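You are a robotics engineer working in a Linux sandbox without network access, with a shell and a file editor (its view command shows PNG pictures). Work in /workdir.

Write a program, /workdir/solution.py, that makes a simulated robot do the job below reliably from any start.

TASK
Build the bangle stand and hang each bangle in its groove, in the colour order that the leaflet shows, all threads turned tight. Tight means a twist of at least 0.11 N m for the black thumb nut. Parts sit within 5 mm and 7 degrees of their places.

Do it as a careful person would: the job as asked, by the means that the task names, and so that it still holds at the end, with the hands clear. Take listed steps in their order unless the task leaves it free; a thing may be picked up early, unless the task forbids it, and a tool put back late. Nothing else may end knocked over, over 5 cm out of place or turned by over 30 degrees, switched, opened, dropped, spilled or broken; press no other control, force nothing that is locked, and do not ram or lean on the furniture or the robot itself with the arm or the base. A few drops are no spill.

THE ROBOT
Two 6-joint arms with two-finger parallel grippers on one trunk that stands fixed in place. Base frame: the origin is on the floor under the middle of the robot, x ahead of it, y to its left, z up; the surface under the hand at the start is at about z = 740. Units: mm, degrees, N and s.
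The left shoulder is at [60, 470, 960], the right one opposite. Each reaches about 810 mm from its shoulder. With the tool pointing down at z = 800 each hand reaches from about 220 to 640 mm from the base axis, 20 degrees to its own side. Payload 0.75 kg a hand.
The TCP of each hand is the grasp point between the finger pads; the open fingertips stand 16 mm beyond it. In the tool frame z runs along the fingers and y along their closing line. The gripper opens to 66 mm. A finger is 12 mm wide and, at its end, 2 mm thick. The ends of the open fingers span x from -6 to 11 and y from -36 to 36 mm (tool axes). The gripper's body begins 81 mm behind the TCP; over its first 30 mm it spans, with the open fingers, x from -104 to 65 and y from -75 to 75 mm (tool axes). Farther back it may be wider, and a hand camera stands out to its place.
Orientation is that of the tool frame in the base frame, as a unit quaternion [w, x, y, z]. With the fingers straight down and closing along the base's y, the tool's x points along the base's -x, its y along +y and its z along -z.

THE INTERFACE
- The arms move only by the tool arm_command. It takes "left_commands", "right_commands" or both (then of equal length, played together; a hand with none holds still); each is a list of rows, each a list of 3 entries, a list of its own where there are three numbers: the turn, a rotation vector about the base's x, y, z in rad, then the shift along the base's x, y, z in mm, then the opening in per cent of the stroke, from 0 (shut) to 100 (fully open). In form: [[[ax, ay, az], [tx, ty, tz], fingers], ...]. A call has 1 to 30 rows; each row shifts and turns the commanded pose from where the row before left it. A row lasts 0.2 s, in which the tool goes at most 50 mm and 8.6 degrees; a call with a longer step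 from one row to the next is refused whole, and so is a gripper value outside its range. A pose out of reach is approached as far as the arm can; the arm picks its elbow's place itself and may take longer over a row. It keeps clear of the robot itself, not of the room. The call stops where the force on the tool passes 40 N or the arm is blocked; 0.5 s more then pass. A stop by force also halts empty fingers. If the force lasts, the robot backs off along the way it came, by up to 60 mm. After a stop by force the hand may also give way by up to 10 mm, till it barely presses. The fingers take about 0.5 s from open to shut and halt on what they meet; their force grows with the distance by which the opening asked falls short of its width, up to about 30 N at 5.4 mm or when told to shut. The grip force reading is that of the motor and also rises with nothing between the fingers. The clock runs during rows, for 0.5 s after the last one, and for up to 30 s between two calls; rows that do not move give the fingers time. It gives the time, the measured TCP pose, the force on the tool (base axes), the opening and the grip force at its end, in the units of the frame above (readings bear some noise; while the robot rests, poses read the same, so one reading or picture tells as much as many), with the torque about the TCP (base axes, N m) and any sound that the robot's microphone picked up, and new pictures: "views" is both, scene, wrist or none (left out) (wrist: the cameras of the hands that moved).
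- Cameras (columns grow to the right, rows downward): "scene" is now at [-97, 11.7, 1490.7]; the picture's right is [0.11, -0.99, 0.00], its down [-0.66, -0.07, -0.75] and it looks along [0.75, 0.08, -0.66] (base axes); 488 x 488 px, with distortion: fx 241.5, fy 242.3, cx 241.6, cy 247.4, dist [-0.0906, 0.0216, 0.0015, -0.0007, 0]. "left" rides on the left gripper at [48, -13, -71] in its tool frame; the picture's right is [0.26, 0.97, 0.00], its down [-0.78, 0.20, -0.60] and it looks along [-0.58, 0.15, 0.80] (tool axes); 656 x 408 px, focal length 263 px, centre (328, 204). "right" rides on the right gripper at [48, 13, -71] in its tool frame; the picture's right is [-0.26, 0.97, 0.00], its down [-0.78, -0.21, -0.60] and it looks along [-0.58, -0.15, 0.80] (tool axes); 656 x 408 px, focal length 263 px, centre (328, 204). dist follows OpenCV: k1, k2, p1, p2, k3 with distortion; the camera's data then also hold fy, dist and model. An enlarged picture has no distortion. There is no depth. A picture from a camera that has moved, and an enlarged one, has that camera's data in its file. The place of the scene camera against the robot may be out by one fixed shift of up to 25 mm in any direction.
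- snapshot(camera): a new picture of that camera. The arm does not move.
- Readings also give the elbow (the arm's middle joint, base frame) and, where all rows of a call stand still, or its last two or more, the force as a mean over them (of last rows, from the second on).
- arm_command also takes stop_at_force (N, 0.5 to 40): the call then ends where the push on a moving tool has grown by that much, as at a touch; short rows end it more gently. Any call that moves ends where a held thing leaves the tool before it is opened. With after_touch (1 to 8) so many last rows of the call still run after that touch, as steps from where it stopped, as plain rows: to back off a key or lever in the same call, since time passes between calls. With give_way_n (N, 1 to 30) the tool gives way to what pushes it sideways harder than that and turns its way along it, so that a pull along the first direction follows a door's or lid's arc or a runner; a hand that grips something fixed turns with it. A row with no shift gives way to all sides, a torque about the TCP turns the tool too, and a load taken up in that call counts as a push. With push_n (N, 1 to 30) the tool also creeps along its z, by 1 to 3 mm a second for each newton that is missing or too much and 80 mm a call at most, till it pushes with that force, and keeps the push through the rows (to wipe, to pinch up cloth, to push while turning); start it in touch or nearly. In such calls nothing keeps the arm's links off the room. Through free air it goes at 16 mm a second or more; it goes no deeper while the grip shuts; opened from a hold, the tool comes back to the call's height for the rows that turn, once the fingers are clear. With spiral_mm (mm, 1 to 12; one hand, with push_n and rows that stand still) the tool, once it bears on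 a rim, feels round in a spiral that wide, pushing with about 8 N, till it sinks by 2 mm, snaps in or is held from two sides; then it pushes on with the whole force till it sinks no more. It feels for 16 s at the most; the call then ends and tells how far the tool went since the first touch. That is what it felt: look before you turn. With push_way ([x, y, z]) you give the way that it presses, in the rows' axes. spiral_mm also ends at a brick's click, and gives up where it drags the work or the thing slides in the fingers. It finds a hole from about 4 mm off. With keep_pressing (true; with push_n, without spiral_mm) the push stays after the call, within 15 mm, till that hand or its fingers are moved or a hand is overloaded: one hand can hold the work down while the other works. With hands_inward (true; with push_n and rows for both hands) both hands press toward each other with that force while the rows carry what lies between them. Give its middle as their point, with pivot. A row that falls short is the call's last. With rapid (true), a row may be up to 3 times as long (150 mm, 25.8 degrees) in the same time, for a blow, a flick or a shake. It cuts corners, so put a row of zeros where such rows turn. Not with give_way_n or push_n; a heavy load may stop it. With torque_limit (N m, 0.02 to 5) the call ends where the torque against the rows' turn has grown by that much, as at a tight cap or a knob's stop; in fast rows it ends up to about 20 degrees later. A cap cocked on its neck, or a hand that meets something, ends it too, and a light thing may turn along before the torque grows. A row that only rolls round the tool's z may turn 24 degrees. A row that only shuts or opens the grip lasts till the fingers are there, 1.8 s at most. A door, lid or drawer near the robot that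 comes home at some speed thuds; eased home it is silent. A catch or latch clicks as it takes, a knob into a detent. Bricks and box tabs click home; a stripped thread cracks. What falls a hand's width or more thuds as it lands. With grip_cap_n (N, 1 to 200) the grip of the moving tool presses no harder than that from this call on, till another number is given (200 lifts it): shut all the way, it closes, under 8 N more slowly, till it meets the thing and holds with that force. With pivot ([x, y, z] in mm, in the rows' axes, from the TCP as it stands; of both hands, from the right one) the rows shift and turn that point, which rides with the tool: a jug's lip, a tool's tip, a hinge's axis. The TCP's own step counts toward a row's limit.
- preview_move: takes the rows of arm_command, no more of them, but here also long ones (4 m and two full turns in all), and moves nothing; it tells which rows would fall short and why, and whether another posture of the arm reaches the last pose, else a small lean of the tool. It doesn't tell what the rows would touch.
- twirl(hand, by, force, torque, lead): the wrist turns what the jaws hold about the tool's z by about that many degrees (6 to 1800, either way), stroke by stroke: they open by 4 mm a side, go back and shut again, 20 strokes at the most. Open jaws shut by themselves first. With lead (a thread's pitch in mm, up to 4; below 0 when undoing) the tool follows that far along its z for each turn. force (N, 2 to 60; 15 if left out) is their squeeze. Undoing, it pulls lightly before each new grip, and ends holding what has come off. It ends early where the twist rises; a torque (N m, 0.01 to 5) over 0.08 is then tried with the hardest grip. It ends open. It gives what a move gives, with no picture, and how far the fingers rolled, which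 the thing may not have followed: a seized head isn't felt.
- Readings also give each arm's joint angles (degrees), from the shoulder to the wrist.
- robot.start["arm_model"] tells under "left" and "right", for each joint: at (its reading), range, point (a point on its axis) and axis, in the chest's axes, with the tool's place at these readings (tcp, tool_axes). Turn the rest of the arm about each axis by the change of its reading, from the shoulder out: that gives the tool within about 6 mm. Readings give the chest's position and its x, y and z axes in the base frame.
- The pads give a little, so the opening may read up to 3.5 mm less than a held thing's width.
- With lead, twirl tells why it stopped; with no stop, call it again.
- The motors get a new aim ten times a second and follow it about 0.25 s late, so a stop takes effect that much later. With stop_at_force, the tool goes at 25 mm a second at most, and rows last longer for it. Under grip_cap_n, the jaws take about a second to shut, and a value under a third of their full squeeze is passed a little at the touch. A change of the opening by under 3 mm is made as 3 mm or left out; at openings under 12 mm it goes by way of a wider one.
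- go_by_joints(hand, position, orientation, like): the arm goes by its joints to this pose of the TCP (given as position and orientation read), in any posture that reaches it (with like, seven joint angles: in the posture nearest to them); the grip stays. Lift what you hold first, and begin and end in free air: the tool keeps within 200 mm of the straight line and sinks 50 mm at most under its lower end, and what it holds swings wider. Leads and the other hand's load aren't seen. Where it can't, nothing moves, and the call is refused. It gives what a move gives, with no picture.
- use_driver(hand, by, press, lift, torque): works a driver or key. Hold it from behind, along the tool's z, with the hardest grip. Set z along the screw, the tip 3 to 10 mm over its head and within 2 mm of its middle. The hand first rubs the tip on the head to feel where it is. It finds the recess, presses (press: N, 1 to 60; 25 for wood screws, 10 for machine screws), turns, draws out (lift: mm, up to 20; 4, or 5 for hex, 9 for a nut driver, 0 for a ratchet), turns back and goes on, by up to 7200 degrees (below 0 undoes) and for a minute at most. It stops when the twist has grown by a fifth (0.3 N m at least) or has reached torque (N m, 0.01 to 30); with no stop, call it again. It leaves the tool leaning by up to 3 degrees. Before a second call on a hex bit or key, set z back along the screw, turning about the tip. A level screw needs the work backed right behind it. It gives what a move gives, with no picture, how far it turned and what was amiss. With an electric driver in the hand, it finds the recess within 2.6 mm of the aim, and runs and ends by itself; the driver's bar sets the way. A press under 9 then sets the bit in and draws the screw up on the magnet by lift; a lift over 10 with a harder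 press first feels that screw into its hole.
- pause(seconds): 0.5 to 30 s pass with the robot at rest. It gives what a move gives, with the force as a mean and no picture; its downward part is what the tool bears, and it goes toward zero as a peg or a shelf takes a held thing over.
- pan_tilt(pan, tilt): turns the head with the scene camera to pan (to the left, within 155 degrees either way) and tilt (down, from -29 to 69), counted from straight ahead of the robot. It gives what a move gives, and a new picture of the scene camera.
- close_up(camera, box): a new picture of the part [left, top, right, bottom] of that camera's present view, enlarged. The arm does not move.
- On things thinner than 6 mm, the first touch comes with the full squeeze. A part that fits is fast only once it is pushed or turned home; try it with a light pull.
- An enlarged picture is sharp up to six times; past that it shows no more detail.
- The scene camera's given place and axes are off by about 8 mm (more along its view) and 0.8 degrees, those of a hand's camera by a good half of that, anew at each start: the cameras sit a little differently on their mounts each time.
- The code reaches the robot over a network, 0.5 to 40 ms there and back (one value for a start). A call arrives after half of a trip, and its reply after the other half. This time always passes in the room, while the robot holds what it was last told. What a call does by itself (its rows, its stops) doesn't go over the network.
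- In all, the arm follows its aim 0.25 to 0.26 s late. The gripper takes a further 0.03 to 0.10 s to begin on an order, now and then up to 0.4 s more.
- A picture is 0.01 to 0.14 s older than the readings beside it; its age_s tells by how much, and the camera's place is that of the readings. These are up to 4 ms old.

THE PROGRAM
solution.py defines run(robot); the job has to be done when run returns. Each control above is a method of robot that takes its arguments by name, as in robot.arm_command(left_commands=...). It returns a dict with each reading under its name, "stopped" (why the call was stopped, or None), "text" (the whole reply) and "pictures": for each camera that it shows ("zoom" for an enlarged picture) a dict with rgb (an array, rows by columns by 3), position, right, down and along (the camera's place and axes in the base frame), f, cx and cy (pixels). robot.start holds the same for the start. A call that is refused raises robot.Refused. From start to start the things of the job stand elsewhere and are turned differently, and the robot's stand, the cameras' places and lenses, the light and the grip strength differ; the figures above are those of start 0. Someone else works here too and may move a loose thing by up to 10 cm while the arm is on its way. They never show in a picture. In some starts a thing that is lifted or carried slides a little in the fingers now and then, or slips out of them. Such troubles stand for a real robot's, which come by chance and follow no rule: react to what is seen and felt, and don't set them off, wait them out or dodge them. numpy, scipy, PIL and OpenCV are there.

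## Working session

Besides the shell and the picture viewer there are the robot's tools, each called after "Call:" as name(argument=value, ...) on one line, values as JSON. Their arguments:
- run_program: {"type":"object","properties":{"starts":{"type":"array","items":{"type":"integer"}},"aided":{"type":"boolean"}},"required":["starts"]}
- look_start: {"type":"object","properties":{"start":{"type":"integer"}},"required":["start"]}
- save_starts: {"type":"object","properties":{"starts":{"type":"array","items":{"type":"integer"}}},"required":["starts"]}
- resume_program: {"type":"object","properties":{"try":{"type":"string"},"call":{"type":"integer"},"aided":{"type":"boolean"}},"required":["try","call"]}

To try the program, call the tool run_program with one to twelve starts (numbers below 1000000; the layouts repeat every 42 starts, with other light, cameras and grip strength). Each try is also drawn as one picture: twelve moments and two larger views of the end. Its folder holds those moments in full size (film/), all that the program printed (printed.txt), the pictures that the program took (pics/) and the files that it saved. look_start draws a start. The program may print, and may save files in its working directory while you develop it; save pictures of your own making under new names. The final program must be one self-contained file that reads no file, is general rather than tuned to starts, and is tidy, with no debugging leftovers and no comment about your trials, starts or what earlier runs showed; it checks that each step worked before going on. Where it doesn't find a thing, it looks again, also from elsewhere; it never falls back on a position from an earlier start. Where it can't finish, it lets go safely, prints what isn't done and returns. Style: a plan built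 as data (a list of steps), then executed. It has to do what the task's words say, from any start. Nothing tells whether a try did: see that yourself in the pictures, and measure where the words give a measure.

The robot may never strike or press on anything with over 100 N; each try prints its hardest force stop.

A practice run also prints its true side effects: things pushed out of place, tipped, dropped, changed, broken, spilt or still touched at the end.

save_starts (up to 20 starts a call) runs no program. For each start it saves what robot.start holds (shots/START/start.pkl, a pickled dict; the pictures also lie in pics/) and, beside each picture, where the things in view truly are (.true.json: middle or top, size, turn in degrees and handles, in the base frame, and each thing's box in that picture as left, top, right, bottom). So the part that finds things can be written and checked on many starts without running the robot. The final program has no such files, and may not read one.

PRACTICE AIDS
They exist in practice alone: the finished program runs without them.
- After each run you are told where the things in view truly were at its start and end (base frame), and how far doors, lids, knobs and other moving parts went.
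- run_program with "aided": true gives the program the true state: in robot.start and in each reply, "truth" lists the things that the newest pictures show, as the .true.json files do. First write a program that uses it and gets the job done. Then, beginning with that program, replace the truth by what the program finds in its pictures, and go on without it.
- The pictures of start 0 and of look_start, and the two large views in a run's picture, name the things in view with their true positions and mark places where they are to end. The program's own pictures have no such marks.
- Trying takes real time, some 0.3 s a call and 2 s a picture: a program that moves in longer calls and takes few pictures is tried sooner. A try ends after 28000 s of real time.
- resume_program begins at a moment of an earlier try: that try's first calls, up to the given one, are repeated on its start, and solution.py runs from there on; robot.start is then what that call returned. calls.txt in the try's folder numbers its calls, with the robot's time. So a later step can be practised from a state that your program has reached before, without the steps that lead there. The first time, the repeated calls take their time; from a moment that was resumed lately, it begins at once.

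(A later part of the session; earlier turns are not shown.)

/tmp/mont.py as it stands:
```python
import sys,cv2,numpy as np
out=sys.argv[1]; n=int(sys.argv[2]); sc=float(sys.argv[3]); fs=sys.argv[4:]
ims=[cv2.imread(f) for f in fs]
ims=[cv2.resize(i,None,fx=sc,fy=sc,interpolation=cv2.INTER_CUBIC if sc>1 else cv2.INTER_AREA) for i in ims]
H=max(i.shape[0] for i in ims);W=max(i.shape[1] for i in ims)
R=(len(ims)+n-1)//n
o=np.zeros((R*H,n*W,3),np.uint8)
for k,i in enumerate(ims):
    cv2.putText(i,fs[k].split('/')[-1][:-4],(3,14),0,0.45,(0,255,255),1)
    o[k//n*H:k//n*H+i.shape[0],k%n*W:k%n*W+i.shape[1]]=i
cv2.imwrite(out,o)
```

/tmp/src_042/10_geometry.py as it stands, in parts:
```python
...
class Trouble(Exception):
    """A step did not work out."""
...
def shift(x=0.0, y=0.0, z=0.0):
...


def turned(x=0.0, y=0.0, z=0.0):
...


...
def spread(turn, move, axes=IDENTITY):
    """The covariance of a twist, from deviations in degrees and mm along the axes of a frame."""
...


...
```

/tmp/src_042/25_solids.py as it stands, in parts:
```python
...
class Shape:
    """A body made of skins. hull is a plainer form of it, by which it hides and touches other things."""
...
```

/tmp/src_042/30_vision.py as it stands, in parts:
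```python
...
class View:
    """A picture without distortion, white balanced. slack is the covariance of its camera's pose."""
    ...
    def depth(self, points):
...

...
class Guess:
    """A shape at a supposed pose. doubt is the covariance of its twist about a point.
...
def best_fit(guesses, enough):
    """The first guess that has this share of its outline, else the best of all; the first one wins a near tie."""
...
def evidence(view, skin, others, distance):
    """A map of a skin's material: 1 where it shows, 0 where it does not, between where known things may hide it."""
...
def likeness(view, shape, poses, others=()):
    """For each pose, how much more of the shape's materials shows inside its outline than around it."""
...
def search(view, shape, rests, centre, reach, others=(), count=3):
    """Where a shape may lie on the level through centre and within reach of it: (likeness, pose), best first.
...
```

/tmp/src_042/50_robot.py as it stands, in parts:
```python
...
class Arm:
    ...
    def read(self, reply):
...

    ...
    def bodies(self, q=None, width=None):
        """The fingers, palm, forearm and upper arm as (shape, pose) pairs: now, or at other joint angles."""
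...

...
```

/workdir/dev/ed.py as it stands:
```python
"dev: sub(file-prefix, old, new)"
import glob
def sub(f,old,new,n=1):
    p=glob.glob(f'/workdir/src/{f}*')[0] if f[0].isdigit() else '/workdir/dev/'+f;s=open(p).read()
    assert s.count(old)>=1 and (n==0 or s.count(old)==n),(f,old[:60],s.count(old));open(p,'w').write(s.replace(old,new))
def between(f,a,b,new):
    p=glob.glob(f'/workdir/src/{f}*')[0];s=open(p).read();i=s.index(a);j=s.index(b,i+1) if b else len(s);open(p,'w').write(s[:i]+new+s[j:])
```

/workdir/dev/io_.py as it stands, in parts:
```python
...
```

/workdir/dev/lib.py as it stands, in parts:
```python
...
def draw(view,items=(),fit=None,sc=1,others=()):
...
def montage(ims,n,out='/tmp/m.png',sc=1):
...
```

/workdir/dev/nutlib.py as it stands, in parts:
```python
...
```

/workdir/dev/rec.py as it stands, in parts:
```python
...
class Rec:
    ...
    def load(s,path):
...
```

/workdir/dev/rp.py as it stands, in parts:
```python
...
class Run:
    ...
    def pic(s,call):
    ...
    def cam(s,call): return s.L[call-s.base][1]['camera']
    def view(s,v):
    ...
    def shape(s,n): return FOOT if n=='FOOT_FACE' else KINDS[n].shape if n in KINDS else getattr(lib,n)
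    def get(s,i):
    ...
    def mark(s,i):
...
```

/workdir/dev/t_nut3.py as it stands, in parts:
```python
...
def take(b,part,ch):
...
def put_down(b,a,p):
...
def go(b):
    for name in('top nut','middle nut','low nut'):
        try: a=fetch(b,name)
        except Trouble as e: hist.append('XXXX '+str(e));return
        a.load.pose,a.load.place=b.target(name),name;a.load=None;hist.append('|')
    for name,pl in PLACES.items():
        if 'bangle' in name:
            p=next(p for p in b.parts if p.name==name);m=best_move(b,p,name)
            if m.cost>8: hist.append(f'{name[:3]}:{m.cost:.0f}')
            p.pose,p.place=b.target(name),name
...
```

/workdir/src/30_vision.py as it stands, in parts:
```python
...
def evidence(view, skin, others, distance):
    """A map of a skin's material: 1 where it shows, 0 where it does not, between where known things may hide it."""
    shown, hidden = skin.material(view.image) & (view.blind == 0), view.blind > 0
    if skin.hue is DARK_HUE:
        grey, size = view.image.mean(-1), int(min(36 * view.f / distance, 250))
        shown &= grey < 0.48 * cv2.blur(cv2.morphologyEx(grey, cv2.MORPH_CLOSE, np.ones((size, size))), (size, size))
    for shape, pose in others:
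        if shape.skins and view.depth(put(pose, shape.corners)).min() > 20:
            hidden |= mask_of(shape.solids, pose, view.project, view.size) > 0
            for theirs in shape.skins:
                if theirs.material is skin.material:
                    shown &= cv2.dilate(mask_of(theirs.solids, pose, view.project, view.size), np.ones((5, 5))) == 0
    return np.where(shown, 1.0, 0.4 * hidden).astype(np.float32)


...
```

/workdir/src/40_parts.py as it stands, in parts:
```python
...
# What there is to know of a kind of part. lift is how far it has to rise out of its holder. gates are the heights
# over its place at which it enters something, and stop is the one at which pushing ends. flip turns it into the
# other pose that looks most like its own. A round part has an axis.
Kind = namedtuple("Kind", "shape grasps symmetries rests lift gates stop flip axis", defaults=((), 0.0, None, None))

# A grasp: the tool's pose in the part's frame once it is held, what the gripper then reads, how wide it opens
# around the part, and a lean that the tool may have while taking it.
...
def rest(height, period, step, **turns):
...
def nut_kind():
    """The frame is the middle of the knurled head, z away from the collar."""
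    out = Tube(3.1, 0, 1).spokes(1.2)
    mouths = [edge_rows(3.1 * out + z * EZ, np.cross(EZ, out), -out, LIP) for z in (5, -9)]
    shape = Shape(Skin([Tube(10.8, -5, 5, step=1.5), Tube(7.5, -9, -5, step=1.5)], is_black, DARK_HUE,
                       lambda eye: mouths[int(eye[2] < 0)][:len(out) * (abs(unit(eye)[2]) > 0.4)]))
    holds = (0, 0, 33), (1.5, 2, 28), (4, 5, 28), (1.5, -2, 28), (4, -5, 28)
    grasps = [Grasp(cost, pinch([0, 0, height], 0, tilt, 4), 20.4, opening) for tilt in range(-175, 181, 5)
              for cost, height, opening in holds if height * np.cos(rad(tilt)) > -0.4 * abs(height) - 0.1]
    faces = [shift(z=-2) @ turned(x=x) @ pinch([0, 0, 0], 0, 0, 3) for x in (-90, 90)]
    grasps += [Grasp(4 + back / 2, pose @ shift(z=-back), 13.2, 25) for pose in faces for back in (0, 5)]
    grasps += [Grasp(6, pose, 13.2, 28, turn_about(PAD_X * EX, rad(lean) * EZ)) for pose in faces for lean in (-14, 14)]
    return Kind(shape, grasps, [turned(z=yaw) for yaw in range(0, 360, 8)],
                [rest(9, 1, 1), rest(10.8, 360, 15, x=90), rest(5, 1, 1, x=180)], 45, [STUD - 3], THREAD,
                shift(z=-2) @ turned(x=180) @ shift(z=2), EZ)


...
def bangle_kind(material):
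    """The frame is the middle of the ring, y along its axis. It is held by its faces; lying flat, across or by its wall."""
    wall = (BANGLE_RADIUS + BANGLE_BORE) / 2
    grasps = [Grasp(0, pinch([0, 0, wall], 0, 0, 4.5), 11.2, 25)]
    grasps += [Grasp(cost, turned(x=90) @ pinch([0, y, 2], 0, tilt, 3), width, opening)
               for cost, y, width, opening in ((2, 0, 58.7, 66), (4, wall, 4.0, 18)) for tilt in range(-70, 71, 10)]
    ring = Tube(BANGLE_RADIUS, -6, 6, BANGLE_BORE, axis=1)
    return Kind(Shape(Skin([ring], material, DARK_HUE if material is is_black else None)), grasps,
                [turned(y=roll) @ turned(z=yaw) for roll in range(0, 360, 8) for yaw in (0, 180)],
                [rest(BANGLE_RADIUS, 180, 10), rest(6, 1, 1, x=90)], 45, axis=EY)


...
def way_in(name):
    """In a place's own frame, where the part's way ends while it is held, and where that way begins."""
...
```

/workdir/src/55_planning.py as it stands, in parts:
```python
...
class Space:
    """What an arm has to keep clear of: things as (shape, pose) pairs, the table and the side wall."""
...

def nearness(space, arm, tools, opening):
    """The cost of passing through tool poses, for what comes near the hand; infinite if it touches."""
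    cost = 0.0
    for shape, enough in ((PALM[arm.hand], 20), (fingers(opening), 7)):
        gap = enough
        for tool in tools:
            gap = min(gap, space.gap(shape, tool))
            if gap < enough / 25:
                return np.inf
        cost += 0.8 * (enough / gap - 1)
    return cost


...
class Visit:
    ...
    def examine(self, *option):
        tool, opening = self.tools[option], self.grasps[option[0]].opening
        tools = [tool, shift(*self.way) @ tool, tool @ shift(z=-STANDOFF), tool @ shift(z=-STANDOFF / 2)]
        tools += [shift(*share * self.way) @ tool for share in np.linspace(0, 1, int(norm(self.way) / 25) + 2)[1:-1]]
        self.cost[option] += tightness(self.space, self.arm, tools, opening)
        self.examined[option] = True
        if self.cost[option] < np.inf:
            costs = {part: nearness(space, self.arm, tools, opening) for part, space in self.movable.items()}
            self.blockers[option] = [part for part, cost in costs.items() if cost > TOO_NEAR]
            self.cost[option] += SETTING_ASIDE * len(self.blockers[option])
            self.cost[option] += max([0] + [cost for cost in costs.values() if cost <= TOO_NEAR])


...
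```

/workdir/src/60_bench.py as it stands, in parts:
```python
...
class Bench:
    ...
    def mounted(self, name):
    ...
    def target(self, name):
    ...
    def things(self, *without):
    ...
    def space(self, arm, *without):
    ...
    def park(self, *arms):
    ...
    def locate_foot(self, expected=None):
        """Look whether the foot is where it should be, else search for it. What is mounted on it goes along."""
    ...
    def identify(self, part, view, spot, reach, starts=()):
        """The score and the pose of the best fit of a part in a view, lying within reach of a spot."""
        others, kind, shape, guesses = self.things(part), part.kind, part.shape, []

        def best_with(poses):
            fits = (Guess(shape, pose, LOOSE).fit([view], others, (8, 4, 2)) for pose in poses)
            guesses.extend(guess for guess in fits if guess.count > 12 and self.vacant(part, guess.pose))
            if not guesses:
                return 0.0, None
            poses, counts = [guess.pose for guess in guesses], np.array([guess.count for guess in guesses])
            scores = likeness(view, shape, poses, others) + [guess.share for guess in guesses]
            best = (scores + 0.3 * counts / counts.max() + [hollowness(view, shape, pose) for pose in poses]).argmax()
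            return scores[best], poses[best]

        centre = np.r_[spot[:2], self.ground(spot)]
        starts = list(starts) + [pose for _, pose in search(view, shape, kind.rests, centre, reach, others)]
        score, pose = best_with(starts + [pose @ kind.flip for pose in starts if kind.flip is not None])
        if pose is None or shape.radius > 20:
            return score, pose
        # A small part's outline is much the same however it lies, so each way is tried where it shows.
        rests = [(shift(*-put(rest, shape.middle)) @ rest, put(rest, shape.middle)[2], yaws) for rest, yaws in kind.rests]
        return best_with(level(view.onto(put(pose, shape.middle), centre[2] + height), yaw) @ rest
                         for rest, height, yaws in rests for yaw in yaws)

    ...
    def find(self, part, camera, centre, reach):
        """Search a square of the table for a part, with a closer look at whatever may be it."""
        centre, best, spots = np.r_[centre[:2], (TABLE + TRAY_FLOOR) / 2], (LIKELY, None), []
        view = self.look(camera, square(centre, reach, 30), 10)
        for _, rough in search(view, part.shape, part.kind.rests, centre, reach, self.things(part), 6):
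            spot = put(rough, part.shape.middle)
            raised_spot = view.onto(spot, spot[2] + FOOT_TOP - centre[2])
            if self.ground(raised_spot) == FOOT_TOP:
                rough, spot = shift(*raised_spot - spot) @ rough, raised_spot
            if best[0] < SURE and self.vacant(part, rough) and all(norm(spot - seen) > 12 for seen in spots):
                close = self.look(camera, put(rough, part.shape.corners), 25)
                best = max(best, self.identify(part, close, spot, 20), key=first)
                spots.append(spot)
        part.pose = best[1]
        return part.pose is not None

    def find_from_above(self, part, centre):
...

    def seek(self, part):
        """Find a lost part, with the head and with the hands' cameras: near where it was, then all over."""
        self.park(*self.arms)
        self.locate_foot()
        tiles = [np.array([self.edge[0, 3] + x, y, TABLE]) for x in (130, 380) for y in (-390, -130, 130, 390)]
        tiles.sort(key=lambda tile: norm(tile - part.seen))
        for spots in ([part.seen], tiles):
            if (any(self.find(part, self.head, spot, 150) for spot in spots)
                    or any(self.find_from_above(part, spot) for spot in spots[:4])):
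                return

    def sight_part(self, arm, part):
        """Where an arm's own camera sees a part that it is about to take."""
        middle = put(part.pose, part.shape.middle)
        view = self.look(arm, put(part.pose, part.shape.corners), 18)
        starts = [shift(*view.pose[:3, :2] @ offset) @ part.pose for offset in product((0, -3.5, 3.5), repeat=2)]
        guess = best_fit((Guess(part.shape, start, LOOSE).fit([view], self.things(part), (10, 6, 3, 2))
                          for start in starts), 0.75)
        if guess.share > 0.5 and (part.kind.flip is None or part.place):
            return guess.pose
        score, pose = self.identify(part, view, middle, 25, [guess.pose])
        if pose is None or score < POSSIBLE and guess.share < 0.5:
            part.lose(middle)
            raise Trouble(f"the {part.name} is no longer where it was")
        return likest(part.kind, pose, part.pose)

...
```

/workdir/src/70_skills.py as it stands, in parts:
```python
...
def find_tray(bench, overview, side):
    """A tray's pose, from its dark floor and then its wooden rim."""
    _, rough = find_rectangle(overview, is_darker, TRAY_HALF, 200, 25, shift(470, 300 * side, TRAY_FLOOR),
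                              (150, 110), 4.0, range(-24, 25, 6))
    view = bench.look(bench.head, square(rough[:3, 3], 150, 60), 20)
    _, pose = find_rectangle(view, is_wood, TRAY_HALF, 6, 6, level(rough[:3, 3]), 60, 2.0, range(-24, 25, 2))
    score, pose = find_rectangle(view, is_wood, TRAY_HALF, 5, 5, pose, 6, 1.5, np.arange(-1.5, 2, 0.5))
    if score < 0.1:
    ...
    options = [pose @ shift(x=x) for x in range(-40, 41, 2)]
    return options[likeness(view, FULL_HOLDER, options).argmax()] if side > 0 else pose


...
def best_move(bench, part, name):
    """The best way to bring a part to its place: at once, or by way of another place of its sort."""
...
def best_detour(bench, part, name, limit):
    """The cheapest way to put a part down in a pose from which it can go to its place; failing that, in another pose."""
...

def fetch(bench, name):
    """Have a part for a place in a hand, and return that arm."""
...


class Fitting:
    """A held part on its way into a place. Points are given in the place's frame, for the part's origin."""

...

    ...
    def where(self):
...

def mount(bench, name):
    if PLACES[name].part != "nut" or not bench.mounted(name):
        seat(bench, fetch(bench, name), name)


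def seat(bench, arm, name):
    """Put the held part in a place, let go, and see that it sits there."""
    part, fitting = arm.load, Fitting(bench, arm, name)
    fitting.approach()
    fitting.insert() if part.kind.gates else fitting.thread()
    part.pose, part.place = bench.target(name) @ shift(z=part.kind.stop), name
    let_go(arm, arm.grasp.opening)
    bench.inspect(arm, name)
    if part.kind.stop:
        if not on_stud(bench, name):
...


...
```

```bash
cd /workdir; pgrep -af t_nut3; cat /tmp/a0.txt | tail -4; cat > /tmp/e7.py <<'EOF'
from ed import *
sub('30','''    if skin.hue is DARK_HUE:
        grey, size = view.image.mean(-1), int(min(36 * view.f / distance, 250))
        shown &= grey < 0.48 * cv2.blur(cv2.morphologyEx(grey, cv2.MORPH_CLOSE, np.ones((size, size))), (size, size))
''','''    grey, size = view.image.mean(-1), int(min(36 * view.f / distance, 250))
    if skin.material is is_black:     # shadows are dark, too, and the table is white: so these have to stand out
        shown &= grey < 0.48 * cv2.blur(cv2.morphologyEx(grey, cv2.MORPH_CLOSE, np.ones((size, size))), (size, size))
    if skin.material is is_white:
        shown &= grey > 1.08 * cv2.morphologyEx(grey, cv2.MORPH_OPEN, np.ones((size // 2, size // 2)))
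''')
EOF
/tmp/py /tmp/e7.py; cat > dev/t_white.py <<'EOF'
from rp import *
class Cam:
    def __init__(s,R,b,c): s.R,s.b,s.c=R,b,c
    def look(s,points,margin): return View(s.R.pic(s.c),s.b.head.pose,s.b.head.white)
for st,cs,cen in((253,(1014,1017),[300,140,0]),(255,(783,),[560,-60,0])):
    R=Run(f'042_start{st}');b=R.mark(22)
    for p in b.parts: p.kind=KINDS[p.name];p.shape=p.kind.shape
    p=next(p for p in b.parts if p.name=='white bangle');p.pose=None;b.arms=[]
    for c in cs:
        v=Cam(R,b,c).look(0,0);cen=np.r_[cen[:2],744.]
        for sc,r in search(v,p.shape,p.kind.rests,cen,150,b.things(p),6):
            s2,pose=b.identify(p,v,r[:3,3],20);print(st,c,round(sc,2),r[:3,3].round(),round(r[2,1],1),round(s2,2),None if pose is None else (pose[:3,3].round(),pose[2,1].round(2)))
        cv2.imwrite(f'/tmp/ev{c}.png',255*evidence(v,p.shape.skins[0],b.things(p),900))
EOF
/tmp/py t_white.py
```

```text
11 10s r7(94,-124,U) | <1> r4bla >626,-42 r6(69,45,U) | r2(-49,-125,R139) >426,-164 r5(-159,99,R-87) |
6 4s r4(-107,-127,R-88) | r8(-68,122,U) | <1> r0red >539,-434 r5(145,-12,U) |
35 47s r20(141,-116,U) | r12(145,29,U) | <1> r0blu >555,-351 r6(71,76,U) |
253 1014 0.36 [271. 158. 750.] 1.0 0.98 (array([273., 159., 747.]), np.float64(1.0))
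253 1014 0.35 [239. 135. 774.] 0.0 0.49 (array([241., 133., 769.]), np.float64(-0.0))
253 1014 0.3 [263. 133. 774.] 0.0 0.57 (array([252., 134., 770.]), np.float64(0.0))
253 1014 0.24 [243. 141. 774.] 0.0 0.56 (array([241., 132., 770.]), np.float64(0.02))
253 1014 0.23 [261. 153. 774.] 0.0 0.98 (array([273., 159., 747.]), np.float64(1.0))
253 1017 0.37 [271. 158. 750.] 1.0 0.96 (array([273., 159., 747.]), np.float64(1.0))
253 1017 0.34 [249. 136. 774.] 0.0 0.88 (array([268., 157., 746.]), np.float64(1.0))
253 1017 0.3 [263. 135. 774.] 0.0 0.67 (array([271., 155., 746.]), np.float64(1.0))
253 1017 0.23 [261. 154. 774.] 0.0 0.96 (array([273., 159., 747.]), np.float64(1.0))
253 1017 0.22 [231. 144. 774.] 0.0 0.42 (array([246., 156., 769.]), np.float64(-0.02))
253 1017 0.22 [267. 141. 774.] 0.0 0.96 (array([273., 159., 747.]), np.float64(1.0))
255 783 0.35 [431. -89. 774.] 0.0 0.5 (array([419., -83., 794.]), np.float64(-0.01))
255 783 0.34 [493.   7. 774.] 0.0 0.0 None
255 783 0.33 [ 496. -198.  774.] 0.0 0.0 None
255 783 0.3 [618. -24. 750.] 1.0 0.9 (array([598., -22., 770.]), np.float64(0.02))
255 783 0.26 [595. -22. 774.] 0.0 0.85 (array([597., -21., 770.]), np.float64(-0.01))
255 783 0.25 [ 411. -198.  774.] 0.0 0.0 None[ WARN:0@1.543] global loadsave.cpp:1063 imwrite_ Unsupported depth image for selected encoder is fallbacked to CV_8U.
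```

```bash
cd /workdir; cat > /tmp/e8.py <<'EOF'
from ed import *
sub('30','''    if skin.material is is_black:     # shadows are dark, too, and the table is white: so these have to stand out
        shown &= grey < 0.48 * cv2.blur(cv2.morphologyEx(grey, cv2.MORPH_CLOSE, np.ones((size, size))), (size, size))
    if skin.material is is_white:
        shown''','''    if skin.material is is_black:     # it has to stand out from the shadows
        shown &= grey < 0.48 * cv2.blur(cv2.morphologyEx(grey, cv2.MORPH_CLOSE, np.ones((size, size))), (size, size))
    if skin.material is is_white:     # on a white table, only its lit half stands out
        shown''')
sub('30','np.where(shown, 1.0, 0.4 * hidden)','np.where(shown, 1.8 if skin.material is is_white else 1.0, 0.4 * hidden)')
EOF
/tmp/py /tmp/e8.py; /tmp/py t_white.py 2>/dev/null | cut -c1-110; grep -n "== 1[89]\|== 20" -A14 runs/042_start258/log.txt | cut -c1-170 | sed -n 1,60p
```

```text
253 1014 0.65 [271. 158. 750.] 1.0 1.27 (array([273., 159., 747.]), np.float64(1.0))
253 1014 0.62 [239. 135. 774.] 0.0 0.77 (array([241., 133., 769.]), np.float64(-0.0))
253 1014 0.53 [263. 133. 774.] 0.0 0.75 (array([252., 134., 770.]), np.float64(0.0))
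253 1014 0.43 [243. 141. 774.] 0.0 0.85 (array([241., 132., 770.]), np.float64(0.02))
253 1014 0.41 [261. 153. 774.] 0.0 1.27 (array([273., 159., 747.]), np.float64(1.0))
253 1014 0.34 [251. 169. 774.] 0.0 1.22 (array([271., 158., 746.]), np.float64(1.0))
253 1017 0.67 [271. 158. 750.] 1.0 1.25 (array([273., 159., 747.]), np.float64(1.0))
253 1017 0.62 [249. 136. 774.] 0.0 1.18 (array([268., 157., 746.]), np.float64(1.0))
253 1017 0.53 [263. 135. 774.] 0.0 0.89 (array([271., 155., 746.]), np.float64(1.0))
253 1017 0.42 [261. 154. 774.] 0.0 1.26 (array([273., 159., 747.]), np.float64(1.0))
253 1017 0.39 [231. 144. 774.] 0.0 0.82 (array([243., 132., 769.]), np.float64(0.01))
253 1017 0.39 [267. 141. 774.] 0.0 1.26 (array([273., 159., 747.]), np.float64(1.0))
255 783 0.66 [431. -89. 774.] 0.0 0.79 (array([419., -83., 794.]), np.float64(-0.01))
255 783 0.63 [492.   7. 774.] 0.0 0.0 None
255 783 0.56 [618. -24. 750.] 1.0 1.15 (array([598., -22., 770.]), np.float64(0.02))
255 783 0.48 [595. -22. 774.] 0.0 1.12 (array([597., -22., 770.]), np.float64(0.02))
255 783 0.46 [522.   7. 774.] 0.0 0.64 (array([512.,  22., 746.]), np.float64(1.0))
255 783 0.34 [551.  -2. 774.] 0.0 0.3 (array([549., -15., 769.]), np.float64(0.0))
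465:== 18 turn the low nut tight (call 1023, sim 996, real 1944, cpu 85)
466-Trying to turn the low nut tight: the nut cannot be taken where it lies
467-Trying to turn the low nut tight: the nut cannot be taken where it lies
468-Trying to turn the low nut tight: the nut cannot be taken where it lies
469-Trying to turn the low nut tight: the nut cannot be taken where it lies
470-Trying to turn the low nut tight: the nut cannot be taken where it lies
471-Trying to turn the low nut tight: the nut cannot be taken where it lies
472-GAVE UP
473:== 19 put the orange bangle in its place (call 1029, sim 996, real 1964, cpu 91)
474-  1030 travel left [354.4, 247.2, 1036.3] tilt 44 q [25, -17, 124, 40, 44, -60] off [2.8, 0.7, -0.7]
475-  1032 sight left True 0.99 179 chg [0.0, 0.0] res [[0.3, 0.0]]
476-  1033 travel right [520.6, -220.0, 860.6] tilt 1 q [27, 39, 70, 1, 72, 27] off [0.9, -1.0, 0.7]
477-  1034   identify orange bangle [517.9, -220.9, 776.7] 0.57
478-Trying to put the orange bangle in its place: the orange bangle is no longer where it was
479-  1036 travel left [290.0, 440.0, 1060.0] tilt 0 q [12, -25, 115, 0, 91, 12] off [-3.2, -1.1, 0.8]
480-  1037 travel right [290.0, -430.0, 1060.0] tilt 0 q [8, -24, 114, 2, 91, 6] off [-0.7, 1.5, -0.5]
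481-  1040   identify orange bangle [512.7, -220.2, 773.8] 0.8
482-  1041   identify orange bangle [518.5, -248.8, 773.8] 0.69
483-  1042   identify orange bangle [612.6, -306.5, 773.8] 0.0
484-  1042 find orange bangle [517.9, -220.9, 776.7] False
485-  1043 travel right [489.2, -250.1, 987.2] tilt 1 q [26, 25, 69, 1, 88, -3] off [-2.4, 1.4, -0.7]
486-  1045   identify orange bangle [507.2, -231.5, 773.8] 0.96
487-  1046   identify orange bangle [612.7, -220.9, 773.8] 0.0
```

```bash
cd /workdir; cat > /tmp/d.py <<'EOF'
from rp import *
R=Run('042_start258');last=None
for c in range(0,1046):
    t=R.L[c][2].get('truth');t=t.get('things',t) if isinstance(t,dict) else t
    f=[x for x in t or [] if 'orange' in x['name']]
    if f:
        k=(np.round(f[0]['centre']).tolist(),f[0].get('yaw'),f[0].get('tilt'))
        if last is None or norm(np.subtract(k[0],last[0]))>1.5: print(c,k);last=k
ims=[]
for c in (1034,1040,1045): im=R.pic(c)['rgb'][...,::-1];ims.append(cv2.resize(im,None,fx=360/im.shape[0],fy=360/im.shape[0]))
montage(ims,3)
EOF
/tmp/py /tmp/d.py; grep -n "^==\|Trying" runs/042_start258/log.txt | cut -c1-130 | sed -n 6,28p; cat /tmp/a0.txt | tail -3
```

```text
0 ([511.0, -231.0, 777.0], -90.0, 3)
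158 ([513.0, -232.0, 778.0], -90.0, 3)
888 ([502.0, -241.0, 780.0], -82.0, 30)
48:== 5 set the foot where both arms reach it (call 77, sim 69, real 137, cpu 13)
80:== 6 put the sign in its place (call 145, sim 121, real 234, cpu 19)
96:== 7 put the short post in its place (call 186, sim 155, real 292, cpu 21)
153:== 8 put the middling post in its place (call 368, sim 283, real 567, cpu 31)
161:Trying to put the middling post in its place: DROP middling post at [ 637.  231. 1062.]
181:== 9 put the tall post in its place (call 433, sim 348, real 709, cpu 36)
195:== 10 put the low roll in its place (call 475, sim 382, real 781, cpu 38)
228:== 11 put the middle roll in its place (call 569, sim 464, real 943, cpu 46)
236:Trying to put the middle roll in its place: DROP long roll at [ 472.  233. 1040.]
261:== 12 put the top roll in its place (call 644, sim 539, real 1074, cpu 53)
264:Trying to put the top roll in its place: the short roll is no longer where it was
303:== 13 put the top nut in its place (call 757, sim 632, real 1232, cpu 60)
320:== 14 turn the top nut tight (call 796, sim 670, real 1304, cpu 66)
377:== 15 put the middle nut in its place (call 876, sim 803, real 1537, cpu 69)
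394:== 16 turn the middle nut tight (call 920, sim 840, real 1615, cpu 74)
455:== 17 put the low nut in its place (call 1015, sim 982, real 1916, cpu 77)
456:Trying to put the low nut in its place: the nut cannot be taken where it lies
457:Trying to put the low nut in its place: the nut cannot be taken where it lies
458:Trying to put the low nut in its place: the nut cannot be taken where it lies
459:Trying to put the low nut in its place: the nut cannot be taken where it lies
460:Trying to put the low nut in its place: the nut cannot be taken where it lies
461:Trying to put the low nut in its place: the nut cannot be taken where it lies
465:== 18 turn the low nut tight (call 1023, sim 996, real 1944, cpu 85)
6 4s r4(-107,-127,R-88) | r8(-68,122,U) | <1> r0red >539,-434 r5(145,-12,U) |
35 47s r20(141,-116,U) | r12(145,29,U) | <1> r0blu >555,-351 r6(71,76,U) |
33 23s r6(96,45,U) | r3(85,7,U) | <1> r0ora >400,-422 r12(-88,119,R-65) |
```

View /tmp/m.png

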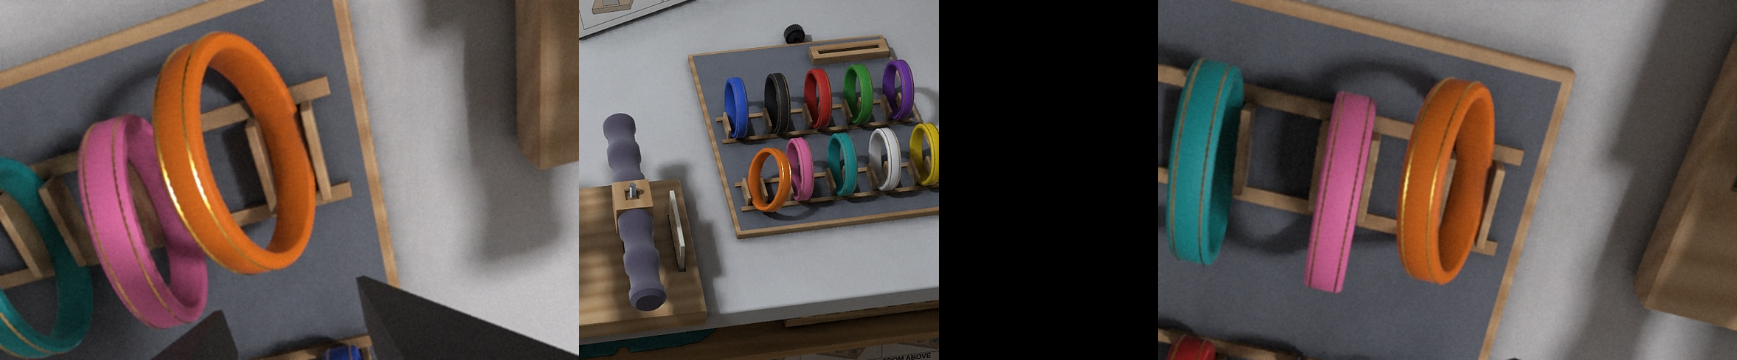

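```bash
cd /workdir; sed -n 377,386p runs/042_start258/log.txt | cut -c1-190; cat > /tmp/d.py <<'EOF'
from rp import *
R=Run('042_start258');b=R.mark(14);a=b.arms[1]
o=next(p for p in b.parts if p.name=='orange bangle');print(o.pose[:3,3].round(1))
for c in range(876,892):
    n,k,r=R.L[c]
    if n=='arm_command' and 'right_commands' in k:
        a.read(r);t=r.get('truth');t=t.get('things',t) if isinstance(t,dict) else t
        f=[x for x in t or [] if 'orange' in x['name']]
        sp=Space([(o.shape,o.pose)],False)
        print(c,len(k['right_commands']),a.pose[:3,3].round(1),round(a.width),'gaps',[round(sp.gap(*bd),1) for bd in a.bodies()[:2]],np.round(r['right_contact_force']),f and f[0]['tilt'],'x',a.pose[:3,0].round(2),'z',a.pose[:3,2].round(2))
    else: 
        t=r.get('truth');t=t.get('things',t) if isinstance(t,dict) else t
        f=[x for x in t or [] if 'orange' in x['name']];print(c,n,k.get('camera'),f and f[0]['tilt'])
EOF
/tmp/py /tmp/d.py
```

```text
== 15 put the middle nut in its place (call 876, sim 803, real 1537, cpu 69)
   877 travel left [354.4, 247.2, 1036.3] tilt 44 q [26, -17, 124, 40, 44, -60] off [-0.3, -2.3, 2.5]
   879 sight left True 1.0 169 chg [0.1, 0.0] res [[0.3, 0.0]]
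   880 travel right [530.2, -192.1, 804.7] tilt 9 q [26, 43, 73, 10, 59, 125] off [-0.1, -1.2, 2.0]
   881   identify nut [532.6, -180.9, 746.8] 1.53
   881 sight_part [-1.5, -0.8, 0.0] 1.7 0.78 49
   885 settle [-2.5, -0.7, -1.0] -> [-0.3, -0.1, -0.7] 0.5 n 3 
   887 settle [-0.9, -1.7, -1.6] -> [-0.5, -0.2, -0.6] 0.4 n 1 
   888 grip 20.4
   891 travel right [458.3, -17.3, 940.1] tilt 10 q [47, 45, 43, 4, 82, 165] off [-1.7, -0.9, 6.3]
[ 517.9 -220.9  776.7]
876 arm_command None 3
877 arm_command None 3
878 close_up scene 3
879 close_up left 3
880 25 [ 530.1 -193.3  806.7] 33 gaps [np.float64(12.8), 45.0] [0. 0. 0.] 3 x [0.24 0.96 0.16] z [ 0.04  0.16 -0.99]
881 close_up right 3
882 3 [ 527.7 -189.4  772. ] 33 gaps [np.float64(-0.3), np.float64(21.3)] [-4. -2.  1.] 3 x [0.25 0.95 0.18] z [ 0.01  0.18 -0.98]
883 1 [ 532.2 -189.   774.8] 33 gaps [np.float64(3.7), np.float64(23.7)] [-3. -2.  0.] 3 x [0.24 0.95 0.18] z [ 0.02  0.18 -0.98]
884 1 [ 531.7 -187.8  775. ] 33 gaps [np.float64(2.9), np.float64(23.6)] [2. 1. 0.] 3 x [0.25 0.95 0.18] z [ 0.02  0.18 -0.98]
885 1 [ 529.8 -188.8  772.3] 33 gaps [np.float64(1.5), np.float64(21.3)] [2. 1. 0.] 3 x [0.25 0.95 0.18] z [ 0.02  0.18 -0.98]
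886 3 [ 529.4 -188.1  758.6] 33 gaps [np.float64(-1.7), np.float64(9.1)] [-4. -2.  1.] 4 x [0.24 0.95 0.17] z [ 0.01  0.17 -0.98]
887 1 [ 529.8 -186.6  759.6] 33 gaps [np.float64(-0.4), np.float64(9.8)] [-2. -1.  0.] 4 x [0.25 0.95 0.17] z [ 0.01  0.18 -0.98]
888 1 [ 529.9 -185.2  759.8] 20 gaps [np.float64(-0.5), np.float64(10.3)] [-1. -1. -1.] 30 x [0.25 0.95 0.18] z [ 0.01  0.18 -0.98]
889 5 [ 528.3 -188.3  799.4] 20 gaps [np.float64(12.5), 45.0] [ 0. -0. -2.] 30 x [0.25 0.95 0.17] z [ 0.    0.17 -0.99]
890 close_up scene 30
891 11 [456.6 -18.2 946.3] 20 gaps [45.0, 45.0] [2. 3. 1.] 30 x [0.48 0.86 0.19] z [ 0.09  0.17 -0.98]
```

```bash
cd /workdir; cat > /tmp/e9.py <<'EOF'
from ed import *
sub('55','def nearness(space, arm, tools, opening):','def nearness(space, arm, tools, opening, slack=0.0):')
sub('55','gap = min(gap, space.gap(shape, tool))','gap = min(gap, space.gap(shape, tool) - slack)')
sub('55','nearness(space, self.arm, tools, opening) for part','nearness(space, self.arm, tools, opening, 3.0) for part')
sub('40','''# over its place at which it enters something, and stop is the one at which pushing ends. flip turns it into the
# other pose that looks most like its own. A round part has an axis.
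Kind = namedtuple("Kind", "shape grasps symmetries rests lift gates stop flip axis", defaults=((), 0.0, None, None))
''','''# over its place at which it enters something, and stop is the one at which pushing ends. flip turns it into the
# other pose that looks most like its own. A round part has an axis. leans are rests against other things.
Kind = namedtuple("Kind", "shape grasps symmetries rests lift gates stop flip axis leans",
                  defaults=((), 0.0, None, None, []))
''')
sub('40','''    return Kind(Shape(Skin([ring], material''','''    leans = [rest(BANGLE_RADIUS * np.cos(rad(x)) + 6 * np.sin(rad(x)), 360, step, x=x) for x, step in ((25, 15), (55, 20))]
    return Kind(Shape(Skin([ring], material''')
sub('40','''rest(6, 1, 1, x=90)], 45, axis=EY)''','''rest(6, 1, 1, x=90)], 45, axis=EY, leans=leans)''')
sub('60','search(view, shape, kind.rests, centre, reach, others)','search(view, shape, kind.rests + kind.leans, centre, reach, others)')
sub('60','search(view, part.shape, part.kind.rests, centre, reach, self.things(part), 6)','search(view, part.shape, part.kind.rests + part.kind.leans, centre, reach, self.things(part), 6)')
EOF
/tmp/py /tmp/e9.py; cat > dev/t_white.py <<'EOF'
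from rp import *
import time
class Cam:
    def __init__(s,R,b,c): s.R,s.b,s.c=R,b,c
    def look(s,points,margin):
        if s.R.cam(s.c)=='scene': return View(s.R.pic(s.c),s.b.head.pose,s.b.head.white)
        return next(s.R.view(v) for m in s.R.M for v in m[3] if v[0]==s.c)
for st,mk,name,cs,cen in((258,18,'orange',(1034,1040,1045),[515,-230,0]),(253,22,'white',(1017,),[300,140,0]),(255,22,'white',(783,),[560,-60,0])):
    R=Run(f'042_start{st}');b=R.mark(mk)
    for p in b.parts: p.kind=KINDS[p.name];p.shape=p.kind.shape
    p=next(p for p in b.parts if p.name==name+' bangle');p.pose=None;b.arms=[]
    for c in cs:
        v=Cam(R,b,c).look(0,0);cen=np.r_[cen[:2],744.];t=time.time()
        for sc,r in search(v,p.shape,p.kind.rests+p.kind.leans,cen,150,b.things(p),3):
            s2,pose=b.identify(p,v,r[:3,3],20);print(st,c,round(sc,2),r[:3,3].round(),round(r[2,1],1),round(s2,2),None if pose is None else (pose[:3,3].round(),pose[:3,1].round(2)),round(time.time()-t,1))
EOF
/tmp/py t_white.py
```

```text
258 1034 0.68 [ 509. -233.  773.] 0.4 1.37 (array([ 508., -232.,  777.]), array([-0.09,  0.92,  0.38])) 1.3
258 1034 0.63 [ 512. -237.  766.] 0.8 1.4 (array([ 508., -232.,  777.]), array([-0.1 ,  0.92,  0.39])) 1.5
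258 1034 0.44 [ 510. -221.  774.] 0.0 1.37 (array([ 508., -232.,  777.]), array([-0.09,  0.92,  0.38])) 1.7
258 1040 0.67 [ 513. -233.  773.] 0.4 1.34 (array([ 510., -231.,  777.]), array([-0.08,  0.91,  0.4 ])) 0.6
258 1040 0.54 [ 513. -220.  774.] 0.0 1.36 (array([ 510., -232.,  777.]), array([-0.08,  0.91,  0.4 ])) 0.8
258 1040 0.5 [ 516. -220.  774.] 0.0 1.35 (array([ 511., -232.,  777.]), array([-0.08,  0.91,  0.4 ])) 1.0
258 1045 0.72 [ 507. -230.  773.] 0.4 1.4 (array([ 506., -231.,  778.]), array([-0.09,  0.92,  0.38])) 1.2
258 1045 0.63 [ 507. -232.  774.] 0.0 1.4 (array([ 506., -231.,  778.]), array([-0.09,  0.92,  0.38])) 1.3
258 1045 0.33 [ 510. -241.  766.] 0.8 1.4 (array([ 506., -231.,  778.]), array([-0.09,  0.92,  0.38])) 1.5
253 1017 0.83 [227. 147. 773.] 0.4 1.21 (array([227., 145., 769.]), array([ 0.91, -0.01,  0.41])) 0.8
253 1017 0.67 [271. 158. 750.] 1.0 1.25 (array([273., 159., 747.]), array([-0.06, -0.02,  1.  ])) 1.0
253 1017 0.66 [227. 139. 773.] 0.4 1.17 (array([227., 145., 769.]), array([ 0.91, -0.01,  0.41])) 1.2
255 783 0.66 [431. -89. 774.] 0.0 0.73 (array([447., -84., 794.]), array([-0.01, -0.9 ,  0.44])) 0.6
255 783 0.63 [492.   7. 774.] 0.0 0.65 (array([475.,   2., 769.]), array([0.66, 0.63, 0.41])) 0.8
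255 783 0.59 [496.   7. 773.] 0.4 0.0 None 1.0
```

```bash
cd /workdir; grep -n "nut" runs/042_start279/log.txt | cut -c1-130 | head -42; cat > /tmp/d.py <<'EOF'
from rp import *
R=Run('042_start279')
cs=[c for c in range(4,40) if R.L[c][0]=='close_up']
print([(c,int(R.pic(c)['f'])) for c in cs])
EOF
/tmp/py /tmp/d.py
```

```text
10:    18   identify nut [667.0, -274.8, 754.8] 1.68
11:    18 find nut [527.0, -323.8, 748.0] ([674.9, -275.8, 749.0], [-0.0, -0.0, 1.0])
12:    20   identify nut [636.0, -307.8, 754.8] 1.47
13:    20 find nut [527.0, -323.8, 748.0] ([634.2, -305.3, 757.2], [-0.0, -0.0, 1.0])
14:    22   identify nut [613.0, -349.8, 754.8] 0.74
15:    22 find nut [527.0, -323.8, 748.0] False
49:    80   identify nut [614.0, -349.8, 754.8] 0.79
50:    80 find nut [527.0, -323.8, 748.0] False
52:    83   identify nut [603.0, -355.8, 754.8] 0.92
53:    83 find nut [527.0, -323.8, 748.0] False
55:    85 find nut [451.2, -390.0, 740.0] False
56:    86 find nut [701.2, -390.0, 740.0] False
57:    88   identify nut [418.2, -277.0, 754.8] 0.39
58:    88 find nut [451.2, -130.0, 740.0] False
59:    89 find nut [701.2, -130.0, 740.0] False
60:    91   identify nut [584.2, 177.0, 754.8] 1.05
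61:    92   identify nut [375.2, 114.0, 754.8] 0.84
62:    92 find nut [451.2, 130.0, 740.0] False
63:    94   identify nut [583.2, 177.0, 754.8] 1.17
64:    95   identify nut [658.2, 151.0, 754.8] 0.87
65:    95 find nut [701.2, 130.0, 740.0] ([579.2, 178.3, 759.9], [-0.0, 1.0, -0.0])
237:== 13 put the top nut in its place (call 524, sim 461, real 1000, cpu 86)
239:   526   identify nut [581.1, 178.9, 759.9] 0.0
240:Trying to put the top nut in its place: the nut is no longer where it was
245:   532   identify nut [657.1, 150.9, 754.8] 0.9
246:   533   identify nut [432.7, 74.9, 774.8] 0.0
247:   534   identify nut [510.1, 59.9, 754.8] 0.0
248:   534 find nut [581.1, 178.9, 759.9] False
250:   536 find nut [581.1, 178.9, 759.9] False
252:   539   identify nut [657.2, 151.0, 754.8] 0.97
253:   540   identify nut [615.2, 67.0, 754.8] 0.0
254:   540 find nut [701.2, 130.0, 740.0] False
255:   542   identify nut [431.9, 74.0, 774.8] 0.0
256:   543   identify nut [510.2, 60.0, 754.8] 0.0
257:   543 find nut [451.2, 130.0, 740.0] False
258:   545   identify nut [727.2, 467.0, 754.8] 0.34
259:   546   identify nut [639.2, 487.0, 754.8] 0.42
260:   547   identify nut [599.2, 504.0, 754.8] 0.49
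261:   548   identify nut [715.2, 485.0, 754.8] 0.58
262:   548 find nut [701.2, 390.0, 740.0] False
263:   550   identify nut [601.2, 503.0, 754.8] 0.51
264:   550 find nut [451.2, 390.0, 740.0] False
[(4, 1510), (5, 322), (6, 1162), (7, 1047), (8, 1480), (9, 1451), (10, 1437), (11, 814), (12, 1493), (13, 814), (14, 1498), (15, 814), (16, 1492), (17, 765), (18, 1466), (19, 765), (20, 1460), (21, 765), (22, 1449), (23, 495), (26, 644), (28, 959), (30, 1513), (33, 1513), (36, 1513), (39, 1513)]
```

```bash
cd /workdir; sed -n 265,300p runs/042_start279/log.txt | grep -v "identify\|False" | cut -c1-130; cat > /tmp/d.py <<'EOF'
from rp import *
R=Run('042_start279')
ims=[]
for c in (21,22,82,83): im=R.pic(c)['rgb'][...,::-1];ims.append(cv2.resize(im,None,fx=400/im.shape[0],fy=400/im.shape[0]))
cv2.imwrite('/tmp/m.png',np.hstack(ims))
EOF
/tmp/py /tmp/d.py
```

```text
   557 travel left [598.2, 194.9, 959.0] tilt 19 q [27, 42, 47, -5, 72, -4] off [-0.4, 0.5, 0.9]
   559 travel left [290.0, 440.0, 1060.0] tilt 0 q [7, -21, 112, -6, 89, 2] off [-0.2, -0.9, -0.8]
   560 travel left [428.7, 164.1, 987.2] tilt 1 q [39, 26, 68, -6, 88, -4] off [-0.5, 1.8, -1.5]
   562 travel left [290.0, 440.0, 1060.0] tilt 0 q [7, -21, 112, -6, 89, 2] off [-0.2, -1.3, -0.9]
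   563 travel left [621.7, 410.7, 976.7] tilt 9 q [6, 43, 41, -6, 87, -4] off [-0.0, 4.0, 1.9]
   569 travel left [290.0, 440.0, 1060.0] tilt 0 q [7, -21, 112, -6, 89, 2] off [-0.0, -0.8, -0.3]
   570 travel left [414.9, 408.7, 987.2] tilt 1 q [10, 5, 98, -6, 78, -4] off [0.6, 1.5, -2.2]
   572 travel left [290.0, 440.0, 1060.0] tilt 0 q [7, -21, 111, -6, 90, 2] off [1.2, -3.0, 1.1]
   573 travel left [240.2, 217.8, 1036.3] tilt 44 q [48, -35, 137, 6, 35, -18] off [1.4, 1.4, 2.0]
   574 foot [391.3, -35.1] 92.8 0.16 vs expected [0.0, 0.0]
   575 sight left True 0.84 141 chg [0.3, 0.0] res [[0.5, 0.1]]
   576 travel right [629.2, -334.2, 806.2] tilt 34 q [5, 54, 58, 35, 63, -90] off [0.2, -0.0, 2.8]
   577 sight_part [1.7, 0.1, -0.3] 1.5 0.79 78
   581 settle [0.6, 0.5, 3.1] -> [-0.8, -0.4, -0.3] 0.5 n 3 
   583 grip 20.0
   585 foot [391.3, -35.1] 92.8 0.16 vs expected [0.0, 0.0]
Trying to put the top nut in its place: DROP nut at [ 637. -303.  940.]
   588 foot [391.3, -35.1] 92.8 0.16 vs expected [0.0, 0.0]
   589 travel left [290.0, 440.0, 1060.0] tilt 0 q [7, -21, 113, -6, 89, 1] off [-1.0, -0.4, -6.0]
   590 travel right [290.0, -430.0, 1060.0] tilt 0 q [17, -21, 110, -2, 91, 16] off [1.5, -0.1, 9.9]
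   591 foot [391.3, -35.1] 92.8 0.16 vs expected [0.0, 0.0]
```

View /tmp/m.png

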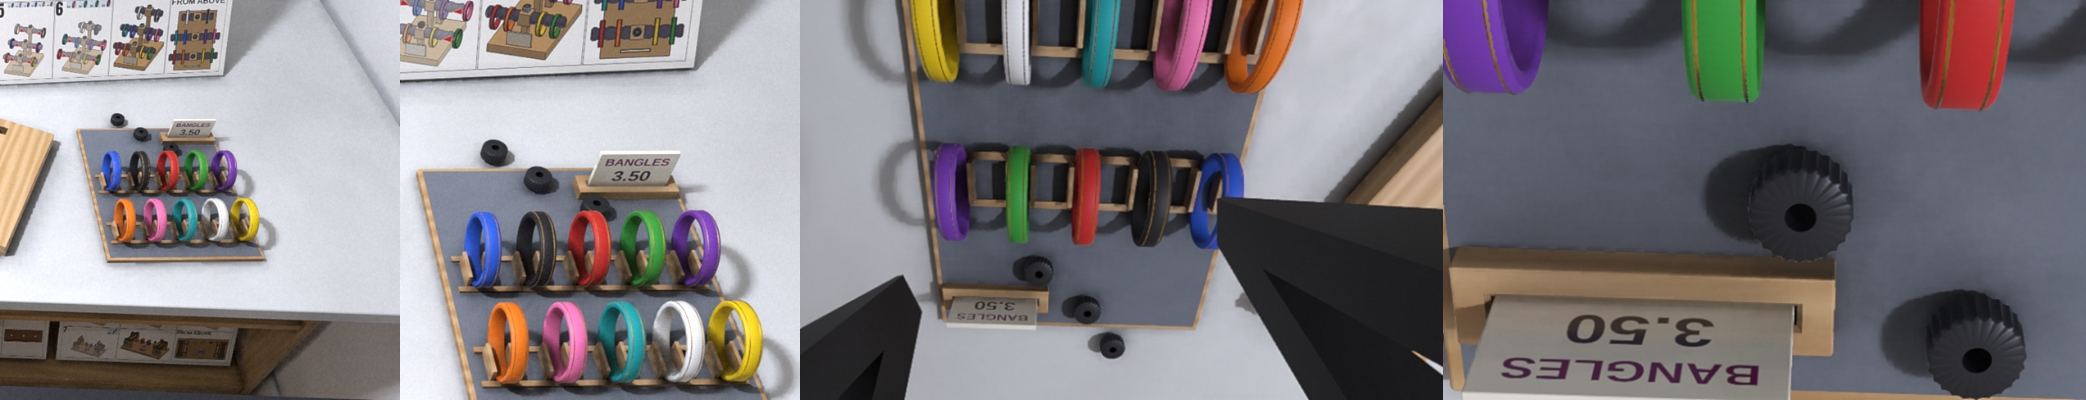

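```bash
cd /workdir; cat > /tmp/e10.py <<'EOF'
from ed import *
sub('40','''shift(z=-2) @ turned(x=180) @ shift(z=2), EZ)''','''shift(z=-2) @ turned(x=180) @ shift(z=2), EZ, [rest(12, 360, 45, x=25), rest(9, 360, 45, x=155)])''')
sub('60','''            scores = likeness(view, shape, poses, others) + [guess.share for guess in guesses]
''','''            scores = likeness(view, shape, poses, others) + [guess.share for guess in guesses]
            scores -= [0.1 * (bool(kind.leans) and 0.25 < abs(pose[2, :3] @ kind.axis) < 0.96) for pose in poses]
''')
sub('60','''        rests = [(shift(*-put(rest, shape.middle)) @ rest, put(rest, shape.middle)[2], yaws) for rest, yaws in kind.rests]
''','''        rests = [(shift(*-put(rest, shape.middle)) @ rest, put(rest, shape.middle)[2], yaws)
                 for rest, yaws in kind.rests + kind.leans]
''')
between('60','    def seek','    def sight_part','''    def find_in_place(self, part):
        """Look whether a part that fell near a free place of its own has dropped into it, or has stuck on its way."""
        for name, place in PLACES.items():
            if (place.part == part.name and self.mounted(place.parent) and not self.mounted(name)
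                    and norm((self.target(name)[:3, 3] - part.seen)[:2]) < 120):
                end, start = way_in(name)
                ends = (end, start - HOVER * EZ) if part.kind.gates else (-start * EY / 2, start * EY)
                poses = [self.target(name) @ shift(*point) for point in np.linspace(*ends, 12)]
                view = self.look(self.head, np.vstack([put(pose, part.shape.corners) for pose in poses]))
                guess = best_fit((Guess(part.shape, pose, spread(5, 2.5)).fit([view], self.things(part), (8, 4, 2))
                                  for pose in poses), 0.85)
                if guess.share > 0.6 and guess.count > 20:
                    part.pose, part.place = guess.pose, name
                    return True
        return False

    def seek(self, part):
        """Find a lost part, with the head and with the hands' cameras: near where it was, then all over."""
        self.park(*self.arms)
        self.locate_foot()
        tiles = [np.array([self.edge[0, 3] + x, y, TABLE]) for x in (130, 380) for y in (-390, -130, 130, 390)]
        tiles.sort(key=lambda tile: norm(tile - part.seen))
        return (self.find(part, self.head, part.seen, 150) or self.find_in_place(part)
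                or self.find_from_above(part, part.seen) or any(self.find(part, self.head, tile, 150) for tile in tiles)
                or any(self.find_from_above(part, tile) for tile in tiles[:6]))

''')
between('70','def fetch','class Fitting','''def advance(bench, name):
    """Bring a part for a place one step on: find it, clear the way to it, or move it. Or have it in a hand."""
    finished = list(takewhile(name.__ne__, PLACES))
    parts = [part for part in bench.parts if part.name == PLACES[name].part and part.place not in finished]
    if any(part.pose is None and bench.seek(part) for part in parts):
        return
    parts = [part for part in parts if part.place == name] or [part for part in parts if part.pose is not None]
    if not parts:
        raise Trouble(f"the {PLACES[name].part} is nowhere to be seen")
    move = min((best_move(bench, part, name) for part in parts), key=first)
    for part in parts:
        if move.cost > DETOUR + 7:
            move = min(move, best_detour(bench, part, name, move.cost), key=first)
    if not move.choice.arm:
        raise Trouble(f"the {PLACES[name].part} cannot be taken where it lies")
    if take(bench, move.part, move.choice):
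        if not isinstance(move.goal, str):
            put_down(bench, move.choice.arm, move.goal)
        elif move.goal != name:
            seat(bench, move.choice.arm, move.goal)


''')
between('70','def mount','def seat','''def mount(bench, name):
    for _ in range(14):
        if PLACES[name].part == "nut" and bench.mounted(name):
            return
        for arm in bench.arms:
            if arm.load and arm.load.name == PLACES[name].part:
                return seat(bench, arm, name)
            if arm.load:
                put_down(bench, arm)
        advance(bench, name)
    raise Trouble(f"there is no way to bring the {PLACES[name].part} to its place")


''')
sub('t_nut3.py','try: a=fetch(b,name)','''try:
            while not any(a.load for a in b.arms): advance(b,name)
            a=next(a for a in b.arms if a.load)''')
EOF
/tmp/py /tmp/e10.py; cat > dev/t_find.py <<'EOF'
from rp import *
import time
def view(R,b,c):
    if R.cam(c)=='scene': return View(R.pic(c),b.head.pose,b.head.white)
    return next(R.view(v) for m in R.M for v in m[3] if v[0]==c)
R=Run('042_start279');b=R.mark(4)
for p in b.parts: p.kind=KINDS[p.name];p.shape=p.kind.shape
p=next(p for p in b.parts if p.pose is None);b.arms=[]
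for c,spot in((22,[613,-350,754]),(83,[603,-356,754]),(94,[583,177,754])):
    v=view(R,b,c);t=time.time();s,pose=b.identify(p,v,np.array(spot,float),20);print(c,round(s,2),pose[:3,3].round(),pose[:3,2].round(2),round(time.time()-t,1))
    print(' likeness',likeness(v,p.shape,[pose],b.things(p)),Guess(p.shape,pose,LOOSE).fit([v],b.things(p),(3,2)).share)
    cv2.imwrite(f'/tmp/f{c}.png',np.hstack([draw(v,[(p.shape,pose)]),np.repeat((200*evidence(v,p.shape.skins[0],b.things(p),v.depth(pose[:3,3])))[...,None],3,2).astype(np.uint8)]))
EOF
/tmp/py t_find.py; python /tmp/mont.py /tmp/m.png 2 0.7 /tmp/f22.png /tmp/f83.png /tmp/f94.png
```

```text
22 0.7 [ 603. -348.  759.] [-0.29  0.31  0.91] 0.9
 likeness [0.29] 0.4696969696969697
83 1.0 [ 599. -356.  759.] [-1.   -0.03  0.02] 1.0
 likeness [0.52] 0.4583333333333333
94 1.15 [579. 178. 760.] [-0.96 -0.28 -0.01] 0.9
 likeness [0.57] 0.6136363636363636
```

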